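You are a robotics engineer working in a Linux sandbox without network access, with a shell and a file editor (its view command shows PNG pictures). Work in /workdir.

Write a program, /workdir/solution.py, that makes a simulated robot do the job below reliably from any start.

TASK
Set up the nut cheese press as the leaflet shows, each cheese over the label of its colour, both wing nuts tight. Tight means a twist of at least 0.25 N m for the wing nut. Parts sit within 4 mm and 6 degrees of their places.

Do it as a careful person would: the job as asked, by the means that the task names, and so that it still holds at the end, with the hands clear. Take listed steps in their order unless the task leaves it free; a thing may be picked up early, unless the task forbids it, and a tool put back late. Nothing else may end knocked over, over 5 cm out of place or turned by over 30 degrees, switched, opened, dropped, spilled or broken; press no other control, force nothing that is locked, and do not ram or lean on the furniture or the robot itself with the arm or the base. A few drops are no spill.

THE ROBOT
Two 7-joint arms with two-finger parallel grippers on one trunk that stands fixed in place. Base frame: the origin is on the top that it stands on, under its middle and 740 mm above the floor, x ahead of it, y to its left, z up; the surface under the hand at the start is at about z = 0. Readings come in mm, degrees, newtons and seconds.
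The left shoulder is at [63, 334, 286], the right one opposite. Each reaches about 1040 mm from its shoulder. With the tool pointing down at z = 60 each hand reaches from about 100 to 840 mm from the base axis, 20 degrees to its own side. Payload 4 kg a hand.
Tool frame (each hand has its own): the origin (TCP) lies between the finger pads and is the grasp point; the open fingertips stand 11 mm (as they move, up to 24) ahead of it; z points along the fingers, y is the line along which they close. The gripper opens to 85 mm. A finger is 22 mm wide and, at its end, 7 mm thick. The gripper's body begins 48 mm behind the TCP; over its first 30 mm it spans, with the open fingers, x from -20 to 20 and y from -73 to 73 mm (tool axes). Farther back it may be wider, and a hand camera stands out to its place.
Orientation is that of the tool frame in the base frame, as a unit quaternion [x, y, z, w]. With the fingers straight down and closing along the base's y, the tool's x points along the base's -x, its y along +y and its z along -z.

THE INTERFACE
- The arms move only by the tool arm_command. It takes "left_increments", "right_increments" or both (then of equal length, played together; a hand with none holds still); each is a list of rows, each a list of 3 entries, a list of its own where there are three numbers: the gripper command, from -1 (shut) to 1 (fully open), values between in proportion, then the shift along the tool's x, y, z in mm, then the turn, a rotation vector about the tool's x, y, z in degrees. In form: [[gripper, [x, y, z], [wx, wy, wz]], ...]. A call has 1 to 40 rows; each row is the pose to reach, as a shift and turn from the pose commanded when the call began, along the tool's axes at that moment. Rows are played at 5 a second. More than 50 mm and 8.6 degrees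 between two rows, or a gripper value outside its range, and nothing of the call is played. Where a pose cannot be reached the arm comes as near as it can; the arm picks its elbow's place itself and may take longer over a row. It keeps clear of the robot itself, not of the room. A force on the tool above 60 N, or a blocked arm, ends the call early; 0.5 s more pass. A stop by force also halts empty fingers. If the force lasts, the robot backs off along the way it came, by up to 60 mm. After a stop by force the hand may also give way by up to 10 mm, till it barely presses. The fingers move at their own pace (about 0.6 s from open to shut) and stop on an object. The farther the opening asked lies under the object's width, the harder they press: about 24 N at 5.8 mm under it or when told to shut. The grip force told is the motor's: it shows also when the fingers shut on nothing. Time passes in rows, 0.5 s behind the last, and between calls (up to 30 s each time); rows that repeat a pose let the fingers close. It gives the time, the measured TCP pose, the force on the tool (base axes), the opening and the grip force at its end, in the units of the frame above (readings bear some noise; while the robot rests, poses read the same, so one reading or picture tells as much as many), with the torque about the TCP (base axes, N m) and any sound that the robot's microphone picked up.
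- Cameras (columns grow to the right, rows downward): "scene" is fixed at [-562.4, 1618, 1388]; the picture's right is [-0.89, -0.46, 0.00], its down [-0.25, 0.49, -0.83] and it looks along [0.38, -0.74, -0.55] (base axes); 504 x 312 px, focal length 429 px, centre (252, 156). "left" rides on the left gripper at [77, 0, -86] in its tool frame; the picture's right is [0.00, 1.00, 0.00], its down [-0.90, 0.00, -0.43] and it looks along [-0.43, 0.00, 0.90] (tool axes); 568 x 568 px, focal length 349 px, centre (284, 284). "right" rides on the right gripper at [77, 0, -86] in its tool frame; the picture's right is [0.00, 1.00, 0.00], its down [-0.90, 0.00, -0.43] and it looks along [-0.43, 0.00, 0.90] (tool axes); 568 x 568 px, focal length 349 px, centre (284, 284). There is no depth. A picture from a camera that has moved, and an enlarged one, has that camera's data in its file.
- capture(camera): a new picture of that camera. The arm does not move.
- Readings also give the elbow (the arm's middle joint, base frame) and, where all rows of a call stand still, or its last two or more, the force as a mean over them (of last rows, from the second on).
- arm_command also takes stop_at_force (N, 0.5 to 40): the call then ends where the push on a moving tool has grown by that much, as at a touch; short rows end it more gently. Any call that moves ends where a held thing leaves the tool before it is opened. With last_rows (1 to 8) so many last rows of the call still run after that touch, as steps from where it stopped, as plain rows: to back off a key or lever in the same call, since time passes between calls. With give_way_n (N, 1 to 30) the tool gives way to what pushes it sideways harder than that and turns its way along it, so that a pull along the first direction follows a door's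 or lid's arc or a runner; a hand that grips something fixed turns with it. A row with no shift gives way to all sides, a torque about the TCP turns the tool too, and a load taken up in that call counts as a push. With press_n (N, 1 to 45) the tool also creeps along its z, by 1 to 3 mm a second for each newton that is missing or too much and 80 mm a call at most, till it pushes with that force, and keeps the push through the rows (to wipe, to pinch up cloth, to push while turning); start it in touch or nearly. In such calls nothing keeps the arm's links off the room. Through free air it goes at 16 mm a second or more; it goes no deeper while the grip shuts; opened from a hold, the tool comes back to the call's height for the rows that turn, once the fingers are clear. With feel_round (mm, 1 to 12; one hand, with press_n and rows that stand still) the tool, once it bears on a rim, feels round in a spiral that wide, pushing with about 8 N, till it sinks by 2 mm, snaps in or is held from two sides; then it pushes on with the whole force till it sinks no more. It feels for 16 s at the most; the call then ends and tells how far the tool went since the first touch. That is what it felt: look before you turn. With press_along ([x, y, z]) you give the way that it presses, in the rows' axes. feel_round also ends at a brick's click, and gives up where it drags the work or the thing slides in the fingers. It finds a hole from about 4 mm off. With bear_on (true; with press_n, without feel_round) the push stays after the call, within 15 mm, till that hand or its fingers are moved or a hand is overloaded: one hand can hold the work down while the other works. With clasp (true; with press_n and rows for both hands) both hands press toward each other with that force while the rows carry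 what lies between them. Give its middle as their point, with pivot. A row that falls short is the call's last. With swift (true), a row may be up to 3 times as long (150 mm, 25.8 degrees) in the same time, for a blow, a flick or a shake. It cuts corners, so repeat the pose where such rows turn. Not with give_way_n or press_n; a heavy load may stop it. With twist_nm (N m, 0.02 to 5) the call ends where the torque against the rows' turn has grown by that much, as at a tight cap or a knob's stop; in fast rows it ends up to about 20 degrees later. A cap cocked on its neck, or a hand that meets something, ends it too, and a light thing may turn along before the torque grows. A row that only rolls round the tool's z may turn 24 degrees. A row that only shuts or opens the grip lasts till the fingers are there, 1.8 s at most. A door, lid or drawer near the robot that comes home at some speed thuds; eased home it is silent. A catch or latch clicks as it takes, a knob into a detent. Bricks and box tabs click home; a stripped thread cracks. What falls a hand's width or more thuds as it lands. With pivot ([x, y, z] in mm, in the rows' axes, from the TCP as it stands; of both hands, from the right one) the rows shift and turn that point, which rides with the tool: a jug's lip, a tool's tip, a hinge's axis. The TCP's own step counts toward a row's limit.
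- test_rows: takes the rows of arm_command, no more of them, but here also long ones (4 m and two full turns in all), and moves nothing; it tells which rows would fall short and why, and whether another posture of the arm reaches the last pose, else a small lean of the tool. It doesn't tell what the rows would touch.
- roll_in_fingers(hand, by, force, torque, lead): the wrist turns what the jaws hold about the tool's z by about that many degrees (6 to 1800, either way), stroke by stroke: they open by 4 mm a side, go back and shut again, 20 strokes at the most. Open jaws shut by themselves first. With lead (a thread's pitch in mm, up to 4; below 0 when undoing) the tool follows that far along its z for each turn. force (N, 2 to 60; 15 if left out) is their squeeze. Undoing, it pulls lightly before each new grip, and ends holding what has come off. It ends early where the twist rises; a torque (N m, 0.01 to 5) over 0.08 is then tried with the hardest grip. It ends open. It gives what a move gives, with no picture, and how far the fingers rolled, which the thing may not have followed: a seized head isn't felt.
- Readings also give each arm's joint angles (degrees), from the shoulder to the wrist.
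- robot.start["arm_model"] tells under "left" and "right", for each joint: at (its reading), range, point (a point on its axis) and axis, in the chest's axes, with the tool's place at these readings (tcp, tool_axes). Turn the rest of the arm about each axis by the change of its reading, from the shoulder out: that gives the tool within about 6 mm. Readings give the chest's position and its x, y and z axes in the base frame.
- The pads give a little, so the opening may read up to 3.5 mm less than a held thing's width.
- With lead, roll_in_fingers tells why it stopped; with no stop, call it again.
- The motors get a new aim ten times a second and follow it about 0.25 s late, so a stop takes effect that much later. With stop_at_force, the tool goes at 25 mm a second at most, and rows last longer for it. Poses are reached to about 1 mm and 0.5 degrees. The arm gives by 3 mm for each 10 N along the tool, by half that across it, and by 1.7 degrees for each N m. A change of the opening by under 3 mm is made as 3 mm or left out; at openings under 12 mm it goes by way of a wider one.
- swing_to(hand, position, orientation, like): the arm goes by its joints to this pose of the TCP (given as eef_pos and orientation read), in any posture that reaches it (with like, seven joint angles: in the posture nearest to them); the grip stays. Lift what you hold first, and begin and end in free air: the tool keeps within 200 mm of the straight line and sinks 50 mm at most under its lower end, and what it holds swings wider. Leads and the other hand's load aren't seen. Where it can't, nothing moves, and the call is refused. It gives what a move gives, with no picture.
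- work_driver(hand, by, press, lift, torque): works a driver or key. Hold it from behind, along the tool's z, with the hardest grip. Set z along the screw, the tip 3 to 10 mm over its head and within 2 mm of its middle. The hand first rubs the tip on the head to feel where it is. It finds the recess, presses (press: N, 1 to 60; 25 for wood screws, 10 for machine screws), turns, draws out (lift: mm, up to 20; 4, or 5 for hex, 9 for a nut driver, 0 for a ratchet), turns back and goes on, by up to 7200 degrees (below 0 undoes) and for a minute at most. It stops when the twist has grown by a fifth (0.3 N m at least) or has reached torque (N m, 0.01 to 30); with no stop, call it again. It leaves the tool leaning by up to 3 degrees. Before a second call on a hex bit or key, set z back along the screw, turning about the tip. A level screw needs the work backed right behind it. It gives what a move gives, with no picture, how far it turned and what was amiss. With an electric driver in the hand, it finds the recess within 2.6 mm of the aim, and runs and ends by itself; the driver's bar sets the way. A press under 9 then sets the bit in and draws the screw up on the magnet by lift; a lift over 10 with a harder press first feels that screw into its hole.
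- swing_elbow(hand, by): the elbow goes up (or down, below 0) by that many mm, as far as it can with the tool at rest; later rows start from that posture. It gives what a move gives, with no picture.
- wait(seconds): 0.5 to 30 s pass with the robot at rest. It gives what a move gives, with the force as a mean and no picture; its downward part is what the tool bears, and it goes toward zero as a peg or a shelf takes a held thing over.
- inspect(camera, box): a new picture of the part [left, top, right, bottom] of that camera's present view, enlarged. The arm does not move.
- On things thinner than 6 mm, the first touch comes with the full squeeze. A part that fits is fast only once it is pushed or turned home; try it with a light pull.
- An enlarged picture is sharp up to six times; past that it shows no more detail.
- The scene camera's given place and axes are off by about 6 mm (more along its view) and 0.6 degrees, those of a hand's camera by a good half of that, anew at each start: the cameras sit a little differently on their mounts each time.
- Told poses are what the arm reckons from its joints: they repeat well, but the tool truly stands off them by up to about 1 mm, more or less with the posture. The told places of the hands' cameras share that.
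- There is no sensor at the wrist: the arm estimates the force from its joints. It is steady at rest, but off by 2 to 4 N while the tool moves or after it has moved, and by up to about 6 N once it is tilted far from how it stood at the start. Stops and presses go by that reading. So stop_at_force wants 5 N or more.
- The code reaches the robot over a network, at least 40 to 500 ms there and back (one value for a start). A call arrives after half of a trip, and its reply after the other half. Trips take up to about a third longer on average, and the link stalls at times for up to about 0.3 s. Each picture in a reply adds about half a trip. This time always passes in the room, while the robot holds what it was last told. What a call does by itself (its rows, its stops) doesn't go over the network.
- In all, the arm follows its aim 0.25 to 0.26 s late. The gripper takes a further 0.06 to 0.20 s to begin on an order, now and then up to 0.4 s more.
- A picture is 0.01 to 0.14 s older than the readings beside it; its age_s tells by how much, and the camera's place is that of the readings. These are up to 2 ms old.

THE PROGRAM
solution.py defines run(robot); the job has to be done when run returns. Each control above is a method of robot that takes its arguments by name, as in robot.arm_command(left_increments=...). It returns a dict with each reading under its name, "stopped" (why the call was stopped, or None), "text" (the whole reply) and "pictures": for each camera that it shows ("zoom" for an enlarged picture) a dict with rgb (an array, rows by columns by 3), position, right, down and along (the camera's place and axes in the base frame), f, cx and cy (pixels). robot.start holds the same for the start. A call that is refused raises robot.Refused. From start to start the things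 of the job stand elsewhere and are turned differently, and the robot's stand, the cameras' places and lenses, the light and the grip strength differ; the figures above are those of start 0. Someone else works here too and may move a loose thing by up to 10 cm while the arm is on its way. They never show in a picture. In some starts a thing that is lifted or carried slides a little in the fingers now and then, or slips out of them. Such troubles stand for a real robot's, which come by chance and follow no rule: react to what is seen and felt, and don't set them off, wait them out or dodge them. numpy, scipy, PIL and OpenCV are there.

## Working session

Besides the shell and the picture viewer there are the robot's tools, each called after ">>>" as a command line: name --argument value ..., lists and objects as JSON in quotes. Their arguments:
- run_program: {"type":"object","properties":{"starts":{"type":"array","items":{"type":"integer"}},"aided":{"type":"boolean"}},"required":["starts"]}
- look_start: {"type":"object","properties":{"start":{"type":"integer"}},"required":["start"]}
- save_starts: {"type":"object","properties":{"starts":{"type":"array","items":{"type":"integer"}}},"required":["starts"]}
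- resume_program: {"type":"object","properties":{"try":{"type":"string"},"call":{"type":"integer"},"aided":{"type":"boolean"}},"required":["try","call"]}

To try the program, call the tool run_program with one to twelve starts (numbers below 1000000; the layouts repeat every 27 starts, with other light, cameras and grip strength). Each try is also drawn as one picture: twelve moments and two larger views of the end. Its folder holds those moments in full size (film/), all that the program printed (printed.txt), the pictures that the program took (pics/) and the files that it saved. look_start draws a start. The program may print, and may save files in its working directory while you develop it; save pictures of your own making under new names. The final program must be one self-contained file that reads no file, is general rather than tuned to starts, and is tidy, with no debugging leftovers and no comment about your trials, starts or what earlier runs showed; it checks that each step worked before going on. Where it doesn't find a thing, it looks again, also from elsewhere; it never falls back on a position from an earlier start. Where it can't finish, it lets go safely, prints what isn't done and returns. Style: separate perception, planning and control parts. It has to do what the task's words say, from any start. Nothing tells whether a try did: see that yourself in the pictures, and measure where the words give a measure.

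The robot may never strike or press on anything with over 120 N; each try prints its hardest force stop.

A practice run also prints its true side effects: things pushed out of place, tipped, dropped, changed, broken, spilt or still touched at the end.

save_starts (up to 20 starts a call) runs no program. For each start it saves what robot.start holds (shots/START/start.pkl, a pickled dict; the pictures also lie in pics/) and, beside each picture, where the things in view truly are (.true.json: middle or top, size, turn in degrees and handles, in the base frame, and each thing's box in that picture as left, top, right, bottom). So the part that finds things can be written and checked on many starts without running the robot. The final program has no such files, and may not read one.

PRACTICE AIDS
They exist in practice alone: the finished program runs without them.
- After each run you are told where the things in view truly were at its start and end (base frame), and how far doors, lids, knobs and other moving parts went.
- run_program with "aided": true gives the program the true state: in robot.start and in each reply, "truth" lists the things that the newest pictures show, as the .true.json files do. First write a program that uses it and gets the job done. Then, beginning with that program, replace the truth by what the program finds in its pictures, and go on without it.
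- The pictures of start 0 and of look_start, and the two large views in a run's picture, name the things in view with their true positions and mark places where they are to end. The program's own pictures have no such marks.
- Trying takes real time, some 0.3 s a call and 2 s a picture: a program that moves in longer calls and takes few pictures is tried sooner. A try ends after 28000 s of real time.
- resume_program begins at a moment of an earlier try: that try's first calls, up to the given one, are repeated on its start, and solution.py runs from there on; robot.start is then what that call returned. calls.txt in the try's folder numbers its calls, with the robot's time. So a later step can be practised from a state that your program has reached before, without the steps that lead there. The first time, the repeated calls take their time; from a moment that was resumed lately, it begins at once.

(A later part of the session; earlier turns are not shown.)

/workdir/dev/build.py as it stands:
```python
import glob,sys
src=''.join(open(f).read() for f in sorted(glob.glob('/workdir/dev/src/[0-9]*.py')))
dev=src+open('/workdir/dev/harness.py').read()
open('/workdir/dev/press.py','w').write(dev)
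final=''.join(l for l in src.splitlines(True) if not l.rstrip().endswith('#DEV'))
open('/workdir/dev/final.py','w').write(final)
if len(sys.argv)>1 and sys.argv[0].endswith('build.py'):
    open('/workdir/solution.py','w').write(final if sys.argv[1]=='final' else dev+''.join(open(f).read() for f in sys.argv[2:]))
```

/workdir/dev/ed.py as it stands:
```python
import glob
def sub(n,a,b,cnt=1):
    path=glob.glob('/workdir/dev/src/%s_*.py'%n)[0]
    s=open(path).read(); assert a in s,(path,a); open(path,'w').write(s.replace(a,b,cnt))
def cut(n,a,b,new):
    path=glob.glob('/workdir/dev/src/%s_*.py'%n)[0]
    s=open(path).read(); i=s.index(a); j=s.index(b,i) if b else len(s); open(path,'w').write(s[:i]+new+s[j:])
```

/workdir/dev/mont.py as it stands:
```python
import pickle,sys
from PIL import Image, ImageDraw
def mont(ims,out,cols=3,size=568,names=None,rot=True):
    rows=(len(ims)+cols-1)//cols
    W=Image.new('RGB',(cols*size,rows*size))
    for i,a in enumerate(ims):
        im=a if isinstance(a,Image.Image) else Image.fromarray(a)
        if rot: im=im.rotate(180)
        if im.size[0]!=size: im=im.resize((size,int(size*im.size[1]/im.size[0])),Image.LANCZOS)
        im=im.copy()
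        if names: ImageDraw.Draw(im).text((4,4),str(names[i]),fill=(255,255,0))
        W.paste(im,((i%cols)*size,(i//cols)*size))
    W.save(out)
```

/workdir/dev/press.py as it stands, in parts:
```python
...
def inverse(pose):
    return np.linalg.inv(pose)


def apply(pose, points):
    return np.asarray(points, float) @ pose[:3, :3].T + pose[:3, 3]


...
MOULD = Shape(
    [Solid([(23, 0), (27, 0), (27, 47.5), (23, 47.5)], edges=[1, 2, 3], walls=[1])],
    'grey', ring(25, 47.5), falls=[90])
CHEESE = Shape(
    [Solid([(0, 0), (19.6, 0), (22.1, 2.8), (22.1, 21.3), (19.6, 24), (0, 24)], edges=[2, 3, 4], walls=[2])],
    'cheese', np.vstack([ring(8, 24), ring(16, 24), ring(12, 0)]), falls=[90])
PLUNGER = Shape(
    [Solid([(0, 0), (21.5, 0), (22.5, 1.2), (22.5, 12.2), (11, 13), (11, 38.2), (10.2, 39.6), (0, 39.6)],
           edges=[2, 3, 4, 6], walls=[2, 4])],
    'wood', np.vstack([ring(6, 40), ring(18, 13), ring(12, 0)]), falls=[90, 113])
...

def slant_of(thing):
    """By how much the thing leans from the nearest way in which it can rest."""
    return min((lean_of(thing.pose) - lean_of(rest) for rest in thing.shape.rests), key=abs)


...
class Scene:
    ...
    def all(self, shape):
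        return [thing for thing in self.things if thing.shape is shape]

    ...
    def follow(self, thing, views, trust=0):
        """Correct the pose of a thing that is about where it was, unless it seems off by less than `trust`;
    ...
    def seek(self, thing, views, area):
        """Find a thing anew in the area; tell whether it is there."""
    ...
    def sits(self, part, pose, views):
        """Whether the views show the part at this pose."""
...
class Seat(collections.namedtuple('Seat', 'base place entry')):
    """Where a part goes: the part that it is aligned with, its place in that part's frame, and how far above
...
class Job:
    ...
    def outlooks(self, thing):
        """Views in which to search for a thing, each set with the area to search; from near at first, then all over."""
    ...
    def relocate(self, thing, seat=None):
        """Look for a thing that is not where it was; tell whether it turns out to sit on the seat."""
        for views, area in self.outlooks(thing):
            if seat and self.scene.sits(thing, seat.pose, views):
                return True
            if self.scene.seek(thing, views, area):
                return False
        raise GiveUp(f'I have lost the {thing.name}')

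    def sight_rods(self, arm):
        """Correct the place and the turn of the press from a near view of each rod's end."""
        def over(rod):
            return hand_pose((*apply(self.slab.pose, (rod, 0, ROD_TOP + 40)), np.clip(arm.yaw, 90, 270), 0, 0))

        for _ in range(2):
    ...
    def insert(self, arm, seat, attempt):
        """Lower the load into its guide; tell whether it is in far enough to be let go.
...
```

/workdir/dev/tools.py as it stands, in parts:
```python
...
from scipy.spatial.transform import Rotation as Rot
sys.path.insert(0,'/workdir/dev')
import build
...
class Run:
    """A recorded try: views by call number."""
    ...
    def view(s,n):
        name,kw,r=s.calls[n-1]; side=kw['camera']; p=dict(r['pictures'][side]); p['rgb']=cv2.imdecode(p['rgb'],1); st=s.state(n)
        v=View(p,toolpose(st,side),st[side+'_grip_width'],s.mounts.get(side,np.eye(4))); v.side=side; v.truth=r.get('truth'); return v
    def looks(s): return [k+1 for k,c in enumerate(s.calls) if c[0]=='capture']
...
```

```bash
cd /workdir; for s in 124 125 127 128 129 130 131 132 133 134; do echo "=== $s: $(grep -c ' grasp ' runs/041_start$s/log.txt) grasps; $(grep 'real' runs/041_start$s/log.txt)"; grep " stray \| sought " runs/041_start$s/log.txt | cut -c1-120; done; grep -v "peak\| find \|[0-9] fallen " runs/041_start128/log.txt | sed -n '/===== bar/,/===== wing nut/p' | cut -c1-190
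```

```text
=== 124: 22 grasps; #368 real 1904 s
=== 125: 22 grasps; #368 real 1961 s
=== 127: 22 grasps; #374 real 1860 s
=== 128: 29 grasps; #435 real 2309 s
#45 sought drain plate 0.79 [380.27 193.83  11.  ] 0.00 
#201 sought bar 0.88 [244.97 -20.43   6.24] 0.68 
#233 sought spring 0.46 [ 382.46 -228.83   11.88] 90.00 
#247 sought spring 0.77 [ 460.62 -306.39   17.2 ] 0.00 
=== 129: 23 grasps; #401 real 2608 s
#253 sought wing nut 0.62 [ 438.03 -314.35   14.37] 0.00 
=== 130: 22 grasps; #365 real 1876 s
=== 131: 26 grasps; #425 real 2366 s
#130 sought cheese 0.82 [ 291.11 -234.69   16.  ] 0.00 
#241 sought wing nut 0.67 [ 429.55 -339.4    12.65] 90.00 
#251 sought wing nut 0.69 [ 426.06 -338.23   11.04] 90.36 
#255 sought wing nut 0.69 [ 426.03 -338.34   11.15] 90.26 
#270 sought wing nut 0.63 [ 474.11 -128.68   10.37] 0.00 
=== 132: 24 grasps; #381 real 1837 s
#46 stray mould 0.06 
#50 sought mould 0.92 [328.1  206.43  27.75] 0.00 
#161 sought plunger 0.76 [ 340.83 -309.12   23.8 ] 0.00 
=== 133: 22 grasps; #372 real 2112 s
=== 134: 22 grasps; #367 real 1857 s
#183 ===== bar
#184    r t=406.7 n=4 [350.8 106.  193.6 137.4  -0.2   0.1] e [-1.54 -0.21 -1.9 ] [-0.2  0.1  0.4] w 85.30 0.10 F [ 1.5 -1.8 -0.5] Tz -0.29 sw 15 q7 -86 
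#185 rod 0.53 [0.15 0.18 0.  ] [352.49 106.39   0.  ]
#186    r t=409.7 n=6 [ 359.9 -125.9  194.8  137.4   -0.1    0. ] e [-1.45 -0.46 -0.7 ] [-0.1  0.   0.4] w 85.30 0.00 F [ 2.2  0.3 -0.9] Tz -0.19 sw 8 q7 -66 
#187 rod 0.53 [-0.28 -0.1   0.  ] [ 361.06 -125.54    0.  ]
#187 grasp bar inf False
#187 grasp bar inf False
#187 grasp bar inf False
#187 grasp bar 38.98 [ 545.46 -338.99   32.39   88.41    0.44    9.68]
#188    r t=414.9 n=9 [ 545.5 -339.4  161.    88.8    0.5   10. ] e [ 0.04 -0.41 -0.93] [0.1 0.3 0.4] w 40.80 0.00 F [ 0.8 -0.5  0.3] Tz 0.10 sw 27 q7 -69 
#189 elbow 17.60
#190 follow bar 0.91 [ 540.18 -368.86   -1.33] [-0.8  -0.08  0.  ]  88.36
#191    r t=418.8 n=3 [ 544.6 -339.2   57.6   88.3    0.6    9.8] e [-0.23 -0.13 -1.52] [0.1 0.1 0.3] w 40.80 0.10 F [0.9 1.  0.2] Tz 0.04 sw 18 q7 -73 
#192    r t=420.9 n=6 [ 544.8 -339.6   32.5   88.3    0.5    9.7] e [-0.1  -0.65 -1.41] [0.  0.  0.3] w 40.80 0.10 F [ 1.6 -0.2 -0.4] Tz 0.11 sw 18 q7 -72 stop_at_force
#193    r t=422.1 n=1 [ 544.9 -339.5   32.9   88.3    0.5    9.7] e [-0.   -0.55 -1.01] [0.  0.  0.3] w 32.50 26.40 F [ 1.8 -0.4 -0.6] Tz 0.11 sw 18 q7 -72 
#194 held bar 0.87 [ 0.2   0.16 -0.94] [ 0.    0.29 -0.02] 
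#195    r t=431.9 n=23 [250.3   8.5  48.9  90.    0.3  11.9] e [-0.89 -1.16 -1.26] [ 0.  -0.2  0. ] w 32.50 26.80 F [ 2.1 -0.5 -1.1] Tz 0.01 sw 10 q7 -116 
#196    r t=434.0 n=5 [250.1   9.4  33.4  90.    0.3  11.9] e [-1.09 -0.26  3.24] [ 0.  -0.2  0. ] w 32.50 27.40 F [ 2.   1.3 -1.4] Tz 0.14 sw 10 q7 -115 stop_at_force stopped in row 5 (righ
#197    r t=435.8 n=4 [250.2   9.3  88.4  90.1   0.2  11.8] e [-0.99 -0.36  0.  ] [-0.  -0.3  0.1] w 41.60 0.10 F [ 1.2  0.  -1.2] Tz -0.19 sw 10 q7 -119 
#198    r t=437.8 n=5 [243.5 -45.6 152.8  90.2   0.2   0.1] e [-1.51 -0.35  0.11] [0.2 0.1 0.2] w 84.80 0.00 F [ 1.7 -0.1 -1.1] Tz -0.13 sw 8 q7 -134 
#200    r t=442.4 n=16 [266.1  -8.4 152.4 210.5  -0.1  -0.1] e [-0.56 -0.65 -0.29] [-0.1 -0.1  0.5] w 84.80 0.00 F [ 1.5 -1.3  0. ] Tz 0.00 sw -2 q7 -28 
#201 check bar 0.24 [3.07 0.08 0.76] 1.02 
#201 sought bar 0.88 [244.97 -20.43   6.24] 0.68 
#202    r t=460.5 n=6 [351.6 106.2 194.3 210.3  -0.2  -0.1] e [-0.9  -0.11 -1.2 ] [-0.2 -0.1  0.3] w 84.80 0.00 F [ 1.8 -0.2 -0.7] Tz -0.04 sw -2 q7 -26 
#203 rod 0.54 [-0.25 -0.07  0.  ] [352.24 106.23   0.  ]
#204    r t=463.4 n=6 [ 360.2 -126.1  195.6  210.3    0.1   -0.2] e [-0.87 -0.5   0.1 ] [ 0.1 -0.2  0.3] w 84.80 0.00 F [ 1.1 -1.  -1.1] Tz 0.13 sw -1 q7 -3 
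#205 rod 0.62 [0.37 0.71 0.  ] [ 361.44 -124.89    0.  ]
#205 grasp bar 1.31 [245.12  13.55  24.91 270.12   0.07   0.68]
#206    r t=467.4 n=11 [244.   13.8 154.  270.3  -0.2   0.8] e [-1.12  0.25 -0.46] [-0.2  0.1  0.2] w 49.90 0.10 F [ 1.  -0.5 -1. ] Tz 0.02 sw -7 q7 22 
#207 follow bar 0.86 [245.32 -20.72  -1.61] [ 0.44 -0.31  0.  ]  90.14
#208    r t=469.7 n=3 [245.7  11.7  51.  270.3  -0.2   0.9] e [-0.97 -1.3  -0.37] [-0.3  0.2  0.4] w 49.90 0.10 F [ 1.5 -0.9 -1.4] Tz -0.05 sw -8 q7 18 
#209    r t=471.7 n=6 [245.8  14.   25.3 270.2  -0.2   0.8] e [-0.72 -0.54  0.01] [-0.2  0.1  0.2] w 49.90 0.00 F [0.9 0.5 0.1] Tz 0.10 sw -7 q7 17 stop_at_force
#210    r t=473.6 n=1 [245.4  14.1  25.4 270.2  -0.    0.8] e [-1.12 -0.44  0.11] [-0.1  0.1  0.2] w 32.00 27.30 F [ 0.4  0.1 -0.4] Tz 0.01 sw -7 q7 17 
#211    r t=477.3 n=9 [388.3  27.  198.6 272.4  -0.2   0.1] e [-1.14 -0.22 -0.78] [-0.2 -0.1  0.1] w 32.00 27.10 F [ 1.5 -0.1 -1.5] Tz -0.12 sw -10 q7 38 
#212 held bar 0.77 [ 0.28 -0.7  -1.27] [0.   0.04 0.03] 
#212 rod 0.72 [ 0.75 -0.71  0.  ] [352.96 106.22   0.  ]
#213    r t=480.3 n=2 [356.1  25.3 199.2 272.4  -0.2  -0. ] e [-1.51  0.13  0.33] [-0.1 -0.1  0.5] w 32.00 26.90 F [ 0.5  1.3 -0.9] Tz -0.04 sw -9 q7 35 
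#214    r t=481.3 n=1 [356.7  24.4 185.5 272.4  -0.2   0.1] e [-1.24 -0.39 -0.3 ] [-0.2 -0.1  0.5] w 32.00 27.10 F [-0.3 -0.1 -1.8] Tz -0.02 sw -9 q7 35 
#214 entry [ -0.23   0.55 -58.62] -0.33
#215    r t=483.0 n=4 [356.7  25.5 171.1 272.3  -0.2   0.2] e [-1.01  0.16 -0.29] [-0.1  0.   0.3] w 32.00 27.00 F [ 0.4 -0.8 -1.6] Tz 0.03 sw -10 q7 34 stop_at_force
#215 seat bar [-0.1  -0.58  0.03] [ 0.4 -0.8 -1.6]
#216 held bar 0.77 [-0.22 -0.09 -0.14] [0.   0.33 0.  ] 
#216 ends 144.66 146.55
#217    r t=485.8 n=1 [356.8  25.3 171.1 272.3   0.4   0.1] e [-0.9   0.1  -0.57] [ 0.  -0.   0.3] w 32.00 27.20 F [ 1.1 -0.5 -1.7] Tz 0.03 sw -10 q7 35 
#218    r t=489.1 n=12 [356.4  24.7 132.4 272.3   0.3   0.2] e [-1.3  -0.5   6.69] [-0.1  0.   0.3] w 32.00 26.80 F [ 1.  -1.3 -1.7] Tz -0.26 sw -9 q7 34 stop_at_force stopped in row 12 (rig
#218 seat bar [ 0.44  0.64 -7.31] [ 1.  -1.3 -1.7]
#219    r t=506.8 n=2 [356.7  25.3 125.1 272.8   0.3   0.2] e [-1.   0.1 -7.3] [-0.1  0.   0.8] w 32.00 26.90 F [-2.1 -1.8  7.4] Tz -0.38 sw -9 q7 34 press_n press_along feel_round the right
#220 held bar 0.67 [-0.38  1.05 -0.68] [-0.    0.07  0.  ] 
#220 ends 99.89 100.08
#221    r t=511.2 n=4 [358.   25.1 176.8 272.8   0.5   0. ] e [ 0.3 -0.1 -3.3] [ 0.1 -0.1  0.8] w 44.50 0.10 F [ 0.5  0.2 -1.3] Tz -0.17 sw -9 q7 36 
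#222 check bar 0.81 [ 0.27  0.12 -1.57] 0.17 
#222 ===== spring
#222 grasp spring 58.88 [ 417.29 -267.02   43.97  270.     -6.      0.  ]
#223    r t=517.4 n=13 [ 419.8 -266.7  100.3  270.6   -6.2    0.1] e [ 2.51  0.32 -3.67] [-0.2  0.2  0.6] w 30.40 0.00 F [ 0.6  1.4 -1.6] Tz -0.05 sw -5 q7 63 
#224 follow spring 0.82 [ 417.48 -269.87    4.  ] [ 0.19 -0.24  0.  ]  0.00
#225    r t=519.2 n=1 [ 417.1 -267.5   70.6  270.2   -6.1    0.1] e [ 2.13  0.07 -3.05] [-0.1  0.1  0.8] w 30.40 0.10 F [0.6 0.1 0. ] Tz -0.01 sw -4 q7 61 
#226    r t=521.2 n=6 [ 417.6 -266.6   43.5  270.1   -6.     0.2] e [ 2.26  0.73 -3.52] [0.  0.2 0.7] w 30.40 0.10 F [ 0.8 -1.4 -0.5] Tz 0.15 sw -3 q7 61 stop_at_force
#227    r t=522.6 n=1 [ 417.7 -266.6   43.8  270.2   -6.    -0. ] e [ 2.36  0.73 -3.22] [0.  0.  0.8] w 16.90 13.10 F [ 0.8 -1.5 -0.4] Tz 0.15 sw -3 q7 61 
#228    r t=525.7 n=10 [ 399.2 -204.6   90.   271.1   -6.2   -0.3] e [  25.58  -75.6  -131.09] [-0.2 -0.2 -1.1] w 11.20 0.00 F [ 0.9 -0.1 -1.2] Tz -0.14 sw -4 q7 54  stopped in row 5 (right 
#228 MISHAP stopped in row 5 (right hand): the held thing left the tool; the commanded pose is now the measured one
#229    r t=527.3 n=3 [ 398.9 -204.3  119.9  271.1   -6.1   -0.5] e [-0.3  0.3 -0.1] [ 0.2 -0.2  0. ] w 26.50 0.00 F [ 1.2 -0.9 -1.9] Tz -0.22 sw -4 q7 56 
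#230    r t=529.6 n=4 [ 399.5 -183.   172.   270.2    0.    -0.2] e [ 0.15 -0.03  0.53] [ 0.  -0.2  0.2] w 85.30 0.00 F [ 0.7 -0.4 -1.2] Tz -0.03 sw -5 q7 63 
#232    r t=534.2 n=16 [ 421.2 -220.5  171.4  150.     0.3    0.1] e [ 0.2  -0.03 -0.07] [ 0.3  0.1 -0. ] w 85.30 0.00 F [ 0.4 -0.5 -1.6] Tz -0.05 sw 5 q7 -39 
#233 check spring 0.04 [-2.47 -0.2  -0.31] 5.06 
#233 sought spring 0.46 [ 382.46 -228.83   11.88] 90.00 
#233 grasp spring 17.10 [ 394.8  -233.53   30.45  161.41   12.8    33.67]
#234    r t=561.4 n=10 [ 394.4 -233.6   90.4  161.4   13.    33.8] e [-0.4  -0.07 -0.05] [ 0.1  0.1 -0.1] w 32.50 0.10 F [ 3.   1.3 -0.1] Tz 0.09 sw 6 q7 -8 
#235 follow spring 0.57 [ 368.55 -224.38   11.88] [-0.49 -0.18  0.  ]  -109.48
#236    r t=563.2 n=1 [ 394.1 -233.4   56.   161.    13.1   33.6] e [-0.53  0.44 -0.5 ] [ 0.  0. -0.] w 32.50 0.00 F [ 1.3  1.  -0.9] Tz 0.08 sw 6 q7 -7 
#237    r t=565.2 n=6 [ 394.8 -234.3   31.1  161.    13.2   33.5] e [0.04 0.05 0.15] [ 0.1 -0.1 -0.1] w 32.50 0.10 F [1.8 0.3 0. ] Tz 0.11 sw 6 q7 -6 stop_at_force
#238    r t=566.7 n=1 [ 394.8 -234.3   31.3  161.    13.2   33.5] e [0.04 0.05 0.35] [ 0.1 -0.1 -0.1] w 16.10 7.80 F [1.8 0.4 0.2] Tz 0.07 sw 6 q7 -6 
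#239 held spring 0.45 [0.12 0.31 0.4 ] [0.06 0.   0.  ] 
#240    r t=572.9 n=18 [ 462.  -295.9   54.5   90.3  -38.9   -0.4] e [-0.17  0.27  0.05] [ 0.1 -0.1  0.2] w 16.10 8.10 F [ 2.3 -0.8 -1.5] Tz -0.13 sw 45 q7 -100 
#241 elbow 9.86
#242    r t=577.7 n=5 [ 462.  -296.2   37.1   90.3  -38.7   -0.2] e [-0.17 -0.03  2.65] [0.3 0.  0.2] w 15.60 8.40 F [ 1.7  1.1 -0.1] Tz -0.06 sw 10 q7 -141 stop_at_force stopped in row 5 (r
#243    r t=579.6 n=4 [ 461.1 -296.5   91.9   90.3  -38.7   -0.2] e [-1.07 -0.33 -0.2 ] [ 0.3 -0.   0.1] w 26.50 0.00 F [ 2.  -0.5 -1.9] Tz -0.35 sw 10 q7 -137 
#244    r t=582.3 n=9 [ 462.3 -336.8  156.5   90.    -0.2   -0.1] e [ 0.42 -0.18  0.38] [-0.2 -0.1  0. ] w 85.30 0.10 F [ 0.1  0.7 -1.2] Tz 0.05 sw 0 q7 -87 
#246    r t=586.9 n=16 [ 484.  -299.2  156.   210.    -0.1   -0.1] e [ 0.47 -0.08 -0.12] [-0.1 -0.1  0. ] w 85.30 0.00 F [ 0.5  0.  -1.8] Tz 0.00 sw -15 q7 10 
#247 sought spring 0.77 [ 460.62 -306.39   17.2 ] 0.00 
#247 grasp spring 57.76 [ 460.62 -306.39   33.96  208.67   -0.     -0.  ]
#248    r t=591.1 n=4 [ 460.4 -306.4   94.2  208.7    0.1   -0.2] e [-0.22 -0.01  0.24] [ 0.1 -0.2  0. ] w 29.90 0.10 F [ 1.5 -1.2 -0.3] Tz -0.10 sw -15 q7 6 
#249 follow spring 0.66 [ 460.64 -307.11    3.  ] [ 0.02 -0.71  0.  ]  -1.33
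#250    r t=592.9 n=1 [ 460.2 -306.9   59.1  208.5    0.1    0. ] e [-0.66  0.2  -0.62] [ 0.1  0.  -0.1] w 29.90 0.00 F [ 1.   0.3 -0.5] Tz 0.05 sw -14 q7 4 
#251    r t=594.9 n=6 [ 461.  -307.1   34.2  208.6    0.    -0.1] e [-0.29  0.21 -0.38] [ 0.  -0.1 -0. ] w 29.90 0.00 F [ 1.2 -0.6 -0.7] Tz 0.19 sw -14 q7 2 stop_at_force
#252    r t=596.1 n=1 [ 461.1 -307.3   34.5  208.6    0.    -0.1] e [-0.19  0.01 -0.08] [ 0.  -0.1 -0. ] w 16.90 10.90 F [ 1.4 -0.7 -0.6] Tz 0.20 sw -14 q7 2 
#253    r t=600.6 n=12 [ 357.6 -138.9  211.9  197.     0.1   -0.2] e [-0.02  0.44 -0.09] [ 0.1 -0.1 -0. ] w 16.90 11.30 F [ 0.8  0.  -2.6] Tz -0.15 sw -9 q7 -24 
#254 held spring 0.50 [-0.78  0.38  0.61] [-0.21  0.36 -0.  ] 
#254 rod 0.61 [0.33 0.18 0.  ] [ 361.8  -125.44    0.  ]
#255    r t=603.1 n=1 [ 362.9 -124.6  204.6  197.1    0.1   -0.1] e [ 0.11  0.64 -0.1 ] [0.1 0.  0.1] w 16.90 10.80 F [ 0.1 -0.5 -1.7] Tz 0.07 sw -10 q7 -26 
#256    r t=604.1 n=1 [ 362.5 -125.9  191.8  197.     0.1   -0.1] e [-0.23 -0.47 -0.91] [ 0.1  0.  -0. ] w 16.90 11.00 F [-0.3  0.1 -1. ] Tz 0.20 sw -10 q7 -27 
#256 entry [  0.34   1.11 -42.69] -74.91
#257    r t=606.0 n=9 [ 363.  -124.6  176.7  197.     0.1   -0.2] e [-0.07 -0.28 28.68] [ 0.1 -0.1 -0. ] w 15.60 8.90 F [ 2.  -0.5 -0.9] Tz -0.07 sw -11 q7 -29 stop_at_force stopped in row 5
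#257 seat spring [ -0.23  -0.2  -29.59] [ 2.  -0.5 -0.9]
#258 held spring 0.49 [-0.41 -0.3  -0.47] [-4.5   7.81 -0.  ] 
#259    r t=608.9 n=7 [ 364.2 -124.3  172.3  197.    -0.1    0.3] e [-1.25 -0.26 25.84] [-0.1  0.5 -0. ] w 15.60 9.00 F [ 1.3  0.  -0.4] Tz -0.11 sw -11 q7 -29 stop_at_force stopped in row 3
#259 seat spring [  1.49   0.09 -25.88] [ 1.3  0.  -0.4]
#260    r t=610.7 n=4 [ 365.3 -124.   228.   197.1    0.1   -0.3] e [-0.15  0.04  0.7 ] [ 0.  -0.2  0.1] w 26.50 0.00 F [ 0.7 -0.1 -1.1] Tz -0.09 sw -10 q7 -26 
#261 check spring 0.71 [-1.56  0.01  0.24] 2.19 
#261 ===== spring
#261 grasp spring 59.22 [494.86   0.66  40.7  195.     3.11 -11.59]
#262    r t=615.1 n=9 [495.7   1.  100.9 194.8   2.9 -11.6] e [0.84 0.34 0.2 ] [-0.2  0.  -0.2] w 30.40 0.00 F [ 0.3 -0.5 -0.5] Tz 0.15 sw -13 q7 -47 
#263 follow spring 0.81 [499.47   1.14   0.  ] [-0.4  -0.87  0.  ]  0.00
#264    r t=616.8 n=1 [494.    0.1  67.2 195.3   3.2 -11.5] e [0.38 0.64 0.7 ] [0.  0.1 0. ] w 30.40 0.00 F [-0.3 -0.5 -0.5] Tz -0.08 sw -12 q7 -49 
#265    r t=618.9 n=6 [494.   -0.5  39.7 195.3   3.2 -11.5] e [-0.08  0.35 -0.31] [0.  0.1 0. ] w 30.40 0.10 F [-1.1 -1.2 -0.6] Tz 0.11 sw -11 q7 -50 stop_at_force
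#266    r t=620.1 n=1 [494.1  -0.8  39.7 195.3   3.2 -11.5] e [ 0.02  0.05 -0.31] [0.  0.1 0. ] w 16.90 10.20 F [-0.9 -1.2 -0.4] Tz 0.13 sw -11 q7 -50 
#267    r t=624.7 n=13 [356.3  87.6 218.6 242.5  10.6  -5.7] e [-0.28  0.22  0.23] [-0.  -0.2  0.1] w 16.90 11.00 F [ 0.5 -0.5 -0.9] Tz 0.00 sw -23 q7 -13 
#268 elbow -11.01
#269 held spring 0.60 [-0.03 -0.3   0.56] [-0.3   1.11  0.  ] 
#269 rod 0.62 [-0.32  0.11  0.  ] [352.63 106.49   0.  ]
#270    r t=629.1 n=1 [350.8 101.7 212.7 242.4  10.5  -5.6] e [0.58 0.32 0.08] [-0.1 -0.1 -0.1] w 16.90 10.80 F [-0.9  0.1 -0.2] Tz -0.08 sw -11 q7 -2 
#271    r t=630.1 n=1 [349.6 100.9 201.4 242.4  10.6  -5.7] e [-0.13 -0.32  0.72] [-0.  -0.2 -0.1] w 16.90 10.80 F [ 0.   0.5 -0.2] Tz 0.14 sw -10 q7 -2 
#271 entry [  0.64   0.6  -44.15] 45.17
#272    r t=633.0 n=10 [350.7 101.9 156.2 242.4  10.7  -5.6] e [0.34 0.08 1.67] [ 0.1 -0.1 -0.1] w 16.90 10.20 F [-0.4 -0.5  2.2] Tz 0.12 sw -10 q7 -3 stop_at_force
#272 seat spring [-0.42 -0.47 -0.96] [-0.4 -0.5  2.2]
#273    r t=634.8 n=4 [350.4 101.3 209.5 242.4  10.7  -5.6] e [ 0.04 -0.52 -0.03] [ 0.1 -0.1 -0.1] w 26.50 0.10 F [-1.   0.5 -0.7] Tz -0.30 sw -10 q7 -1 
#274 check spring 0.58 [ 0.56  0.32 -0.75] 0.32 
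#274 ===== wing nut
```

```bash
cd /workdir; python - <<'E'
import sys; sys.path.insert(0,'/workdir/dev')
from ed import *
sub(7,'''        """Look for a thing that is not where it was; tell whether it turns out to sit on the seat."""
        for views, area in self.outlooks(thing):
            if seat and self.scene.sits(thing, seat.pose, views):
                return True
            if self.scene.seek(thing, views, area):
                return False
''','''        """Look for a thing that is not where it was; tell whether it turns out to sit on the seat.

        A mould may have given way within its play, and a cheese that is down in it is bedded by its plunger.
        """
        into_mould = bool(seat) and seat.base.shape is MOULD
        for views, area in self.outlooks(thing):
            if into_mould:
                self.scene.follow(seat.base, views)
            if seat and self.scene.sits(thing, seat.pose, views):
                return True
            if self.scene.seek(thing, views, area):
                return into_mould and sunk_in(thing, seat.base)
''')
sub(4,'''def slant_of(thing):''','''def sunk_in(thing, mould):
    """Whether the thing is so far down in the mould that no finger gets at it."""
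    x, y, z = apply(inverse(mould.pose), thing.middle)
    return np.hypot(x, y) < 8 and z < MOULD.height - 12


def slant_of(thing):''')
E
python dev/build.py dev
cat > /tmp/r118.py <<'E'
import sys; sys.path.insert(0,'/workdir/dev')
from tools import *
press.log=lambda *a: print('   ',*a) if a[0] in('follow','check','sought') else None
for run,cases in (('041_start118',[(112,114),(120,122),(137,140)]),('037_start107',[(114,116),(131,133)]),('039_start120',[(166,168)]),('041_start127',[(145,147)])):
    R=Run(run); looks=R.looks()
    for a,b in cases:
        b=min(n for n in looks if n>=b); a=max(n for n in looks if n<b)
        sc=R.scene(b); views=[R.view(a),R.view(b)]
        plunger='start12' in run
        k=len([t for t in sc.press if t.shape is (PLUNGER if plunger else CHEESE)])
        mould=[t for t in sc.press if t.shape is MOULD][k]
        part=min([t for t in sc.all(PLUNGER if plunger else CHEESE) if t not in sc.press],key=lambda t:np.linalg.norm(t.middle-mould.middle))
        seat=Seat(mould,(0,0,30 if plunger else 6),42)
        print(run,a,b,part.name,part.middle)
        sc.follow(mould,views); print('  sits',sc.sits(part,seat.pose,views),'sunk',sunk_in(part,mould))
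E
python /tmp/r118.py
```

```text
041_start118 112 114 cheese [ 373.66 -100.76   83.48]
    follow mould 0.7289542061065671 [ 375.69 -102.06   31.3 ] [ 1.7  -1.46  0.  ]  90.09861225348585
    check cheese 0.6944253381858434 [ 1.79 -0.53 -2.04] 1.6821636198338614 
  sits True sunk False
041_start118 120 122 cheese [ 378.06 -102.92   47.05]
    follow mould 0.8023055669811152 [ 375.41 -102.02   31.3 ] [ 1.42 -1.42  0.  ]  90.09861225348585
    check cheese 0.7301820986892819 [ 1.94 -0.03 -1.21] 1.776814205813308 
  sits True sunk True
041_start118 137 140 cheese [ 378.59 -102.9    49.36]
    follow mould 0.7412050012321039 [ 375.57 -101.97   31.3 ] [ 1.57 -1.37  0.  ]  90.09861225348585
    check cheese 0.7122755193063083 [ 2.17 -0.16 -1.68] 2.0085936294375526 
  sits True sunk True
037_start107 114 116 cheese [378.62 -77.55  78.26]
    follow mould 0.5944472489026973 [376.94 -77.93  31.3 ] [-0.69 -0.08  0.  ]  95.35074652181639
    check cheese 0.3026036558318412 [ 1.21  0.18 -1.98] 0.33888189535587526 
  sits False sunk False
037_start107 131 133 cheese [378.12 -78.5   87.4 ]
    follow mould 0.711499344794628 [376.18 -78.96  31.3 ] [-1.71 -0.41  0.  ]  95.38026594287034
    check cheese 0.2108162440918591 [-0.35 -0.77 -0.07] 0.48019977468025205 
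  sits False sunk False
039_start120 166 168 plunger [360.    -9.56  85.22]
    follow mould 0.7544391149130368 [359.57 -10.    31.3 ] [ 0.13 -0.25  0.  ]  91.5675769194044
    check plunger 0.6877890655121801 [-0.39 -0.89 -1.01] 0.41896900732007775 
  sits True sunk False
041_start127 145 147 plunger [384.53 -80.76  84.36]
    follow mould 0.7873384944665675 [384.07 -79.37  31.3 ] [0.13 0.76 0.  ]  93.33312526028246
    check plunger 0.6491785026495688 [ 0.66 -0.43 -0.02] 0.8063772647854021 
  sits True sunk False
```

```bash
cd /workdir; python dev/build.py dev; awk 'length>120' dev/final.py; python -m py_compile solution.py dev/final.py && echo ok; timeout 300 python /tmp/t11.py 3 | tail -2; cp -r dev/src dev/src_042
```

```text
ok
#0    r t=714.0 n=11 [ 344.8 -137.1  166.3  109.1    0.    -0. ] e [-0. -0.  0.] [-0. -0. -0.] w 17.60 10 F [0 0 0] Tz 0 sw -0 q7 60 twist_nm
#0    r t=715.3 n=4 [ 344.8 -137.1  221.3  109.1    0.    -0. ] e [-0. -0.  0.] [-0. -0. -0.] w 52.00 10 F [0 0 0] Tz 0 sw -0 q7 60 
```

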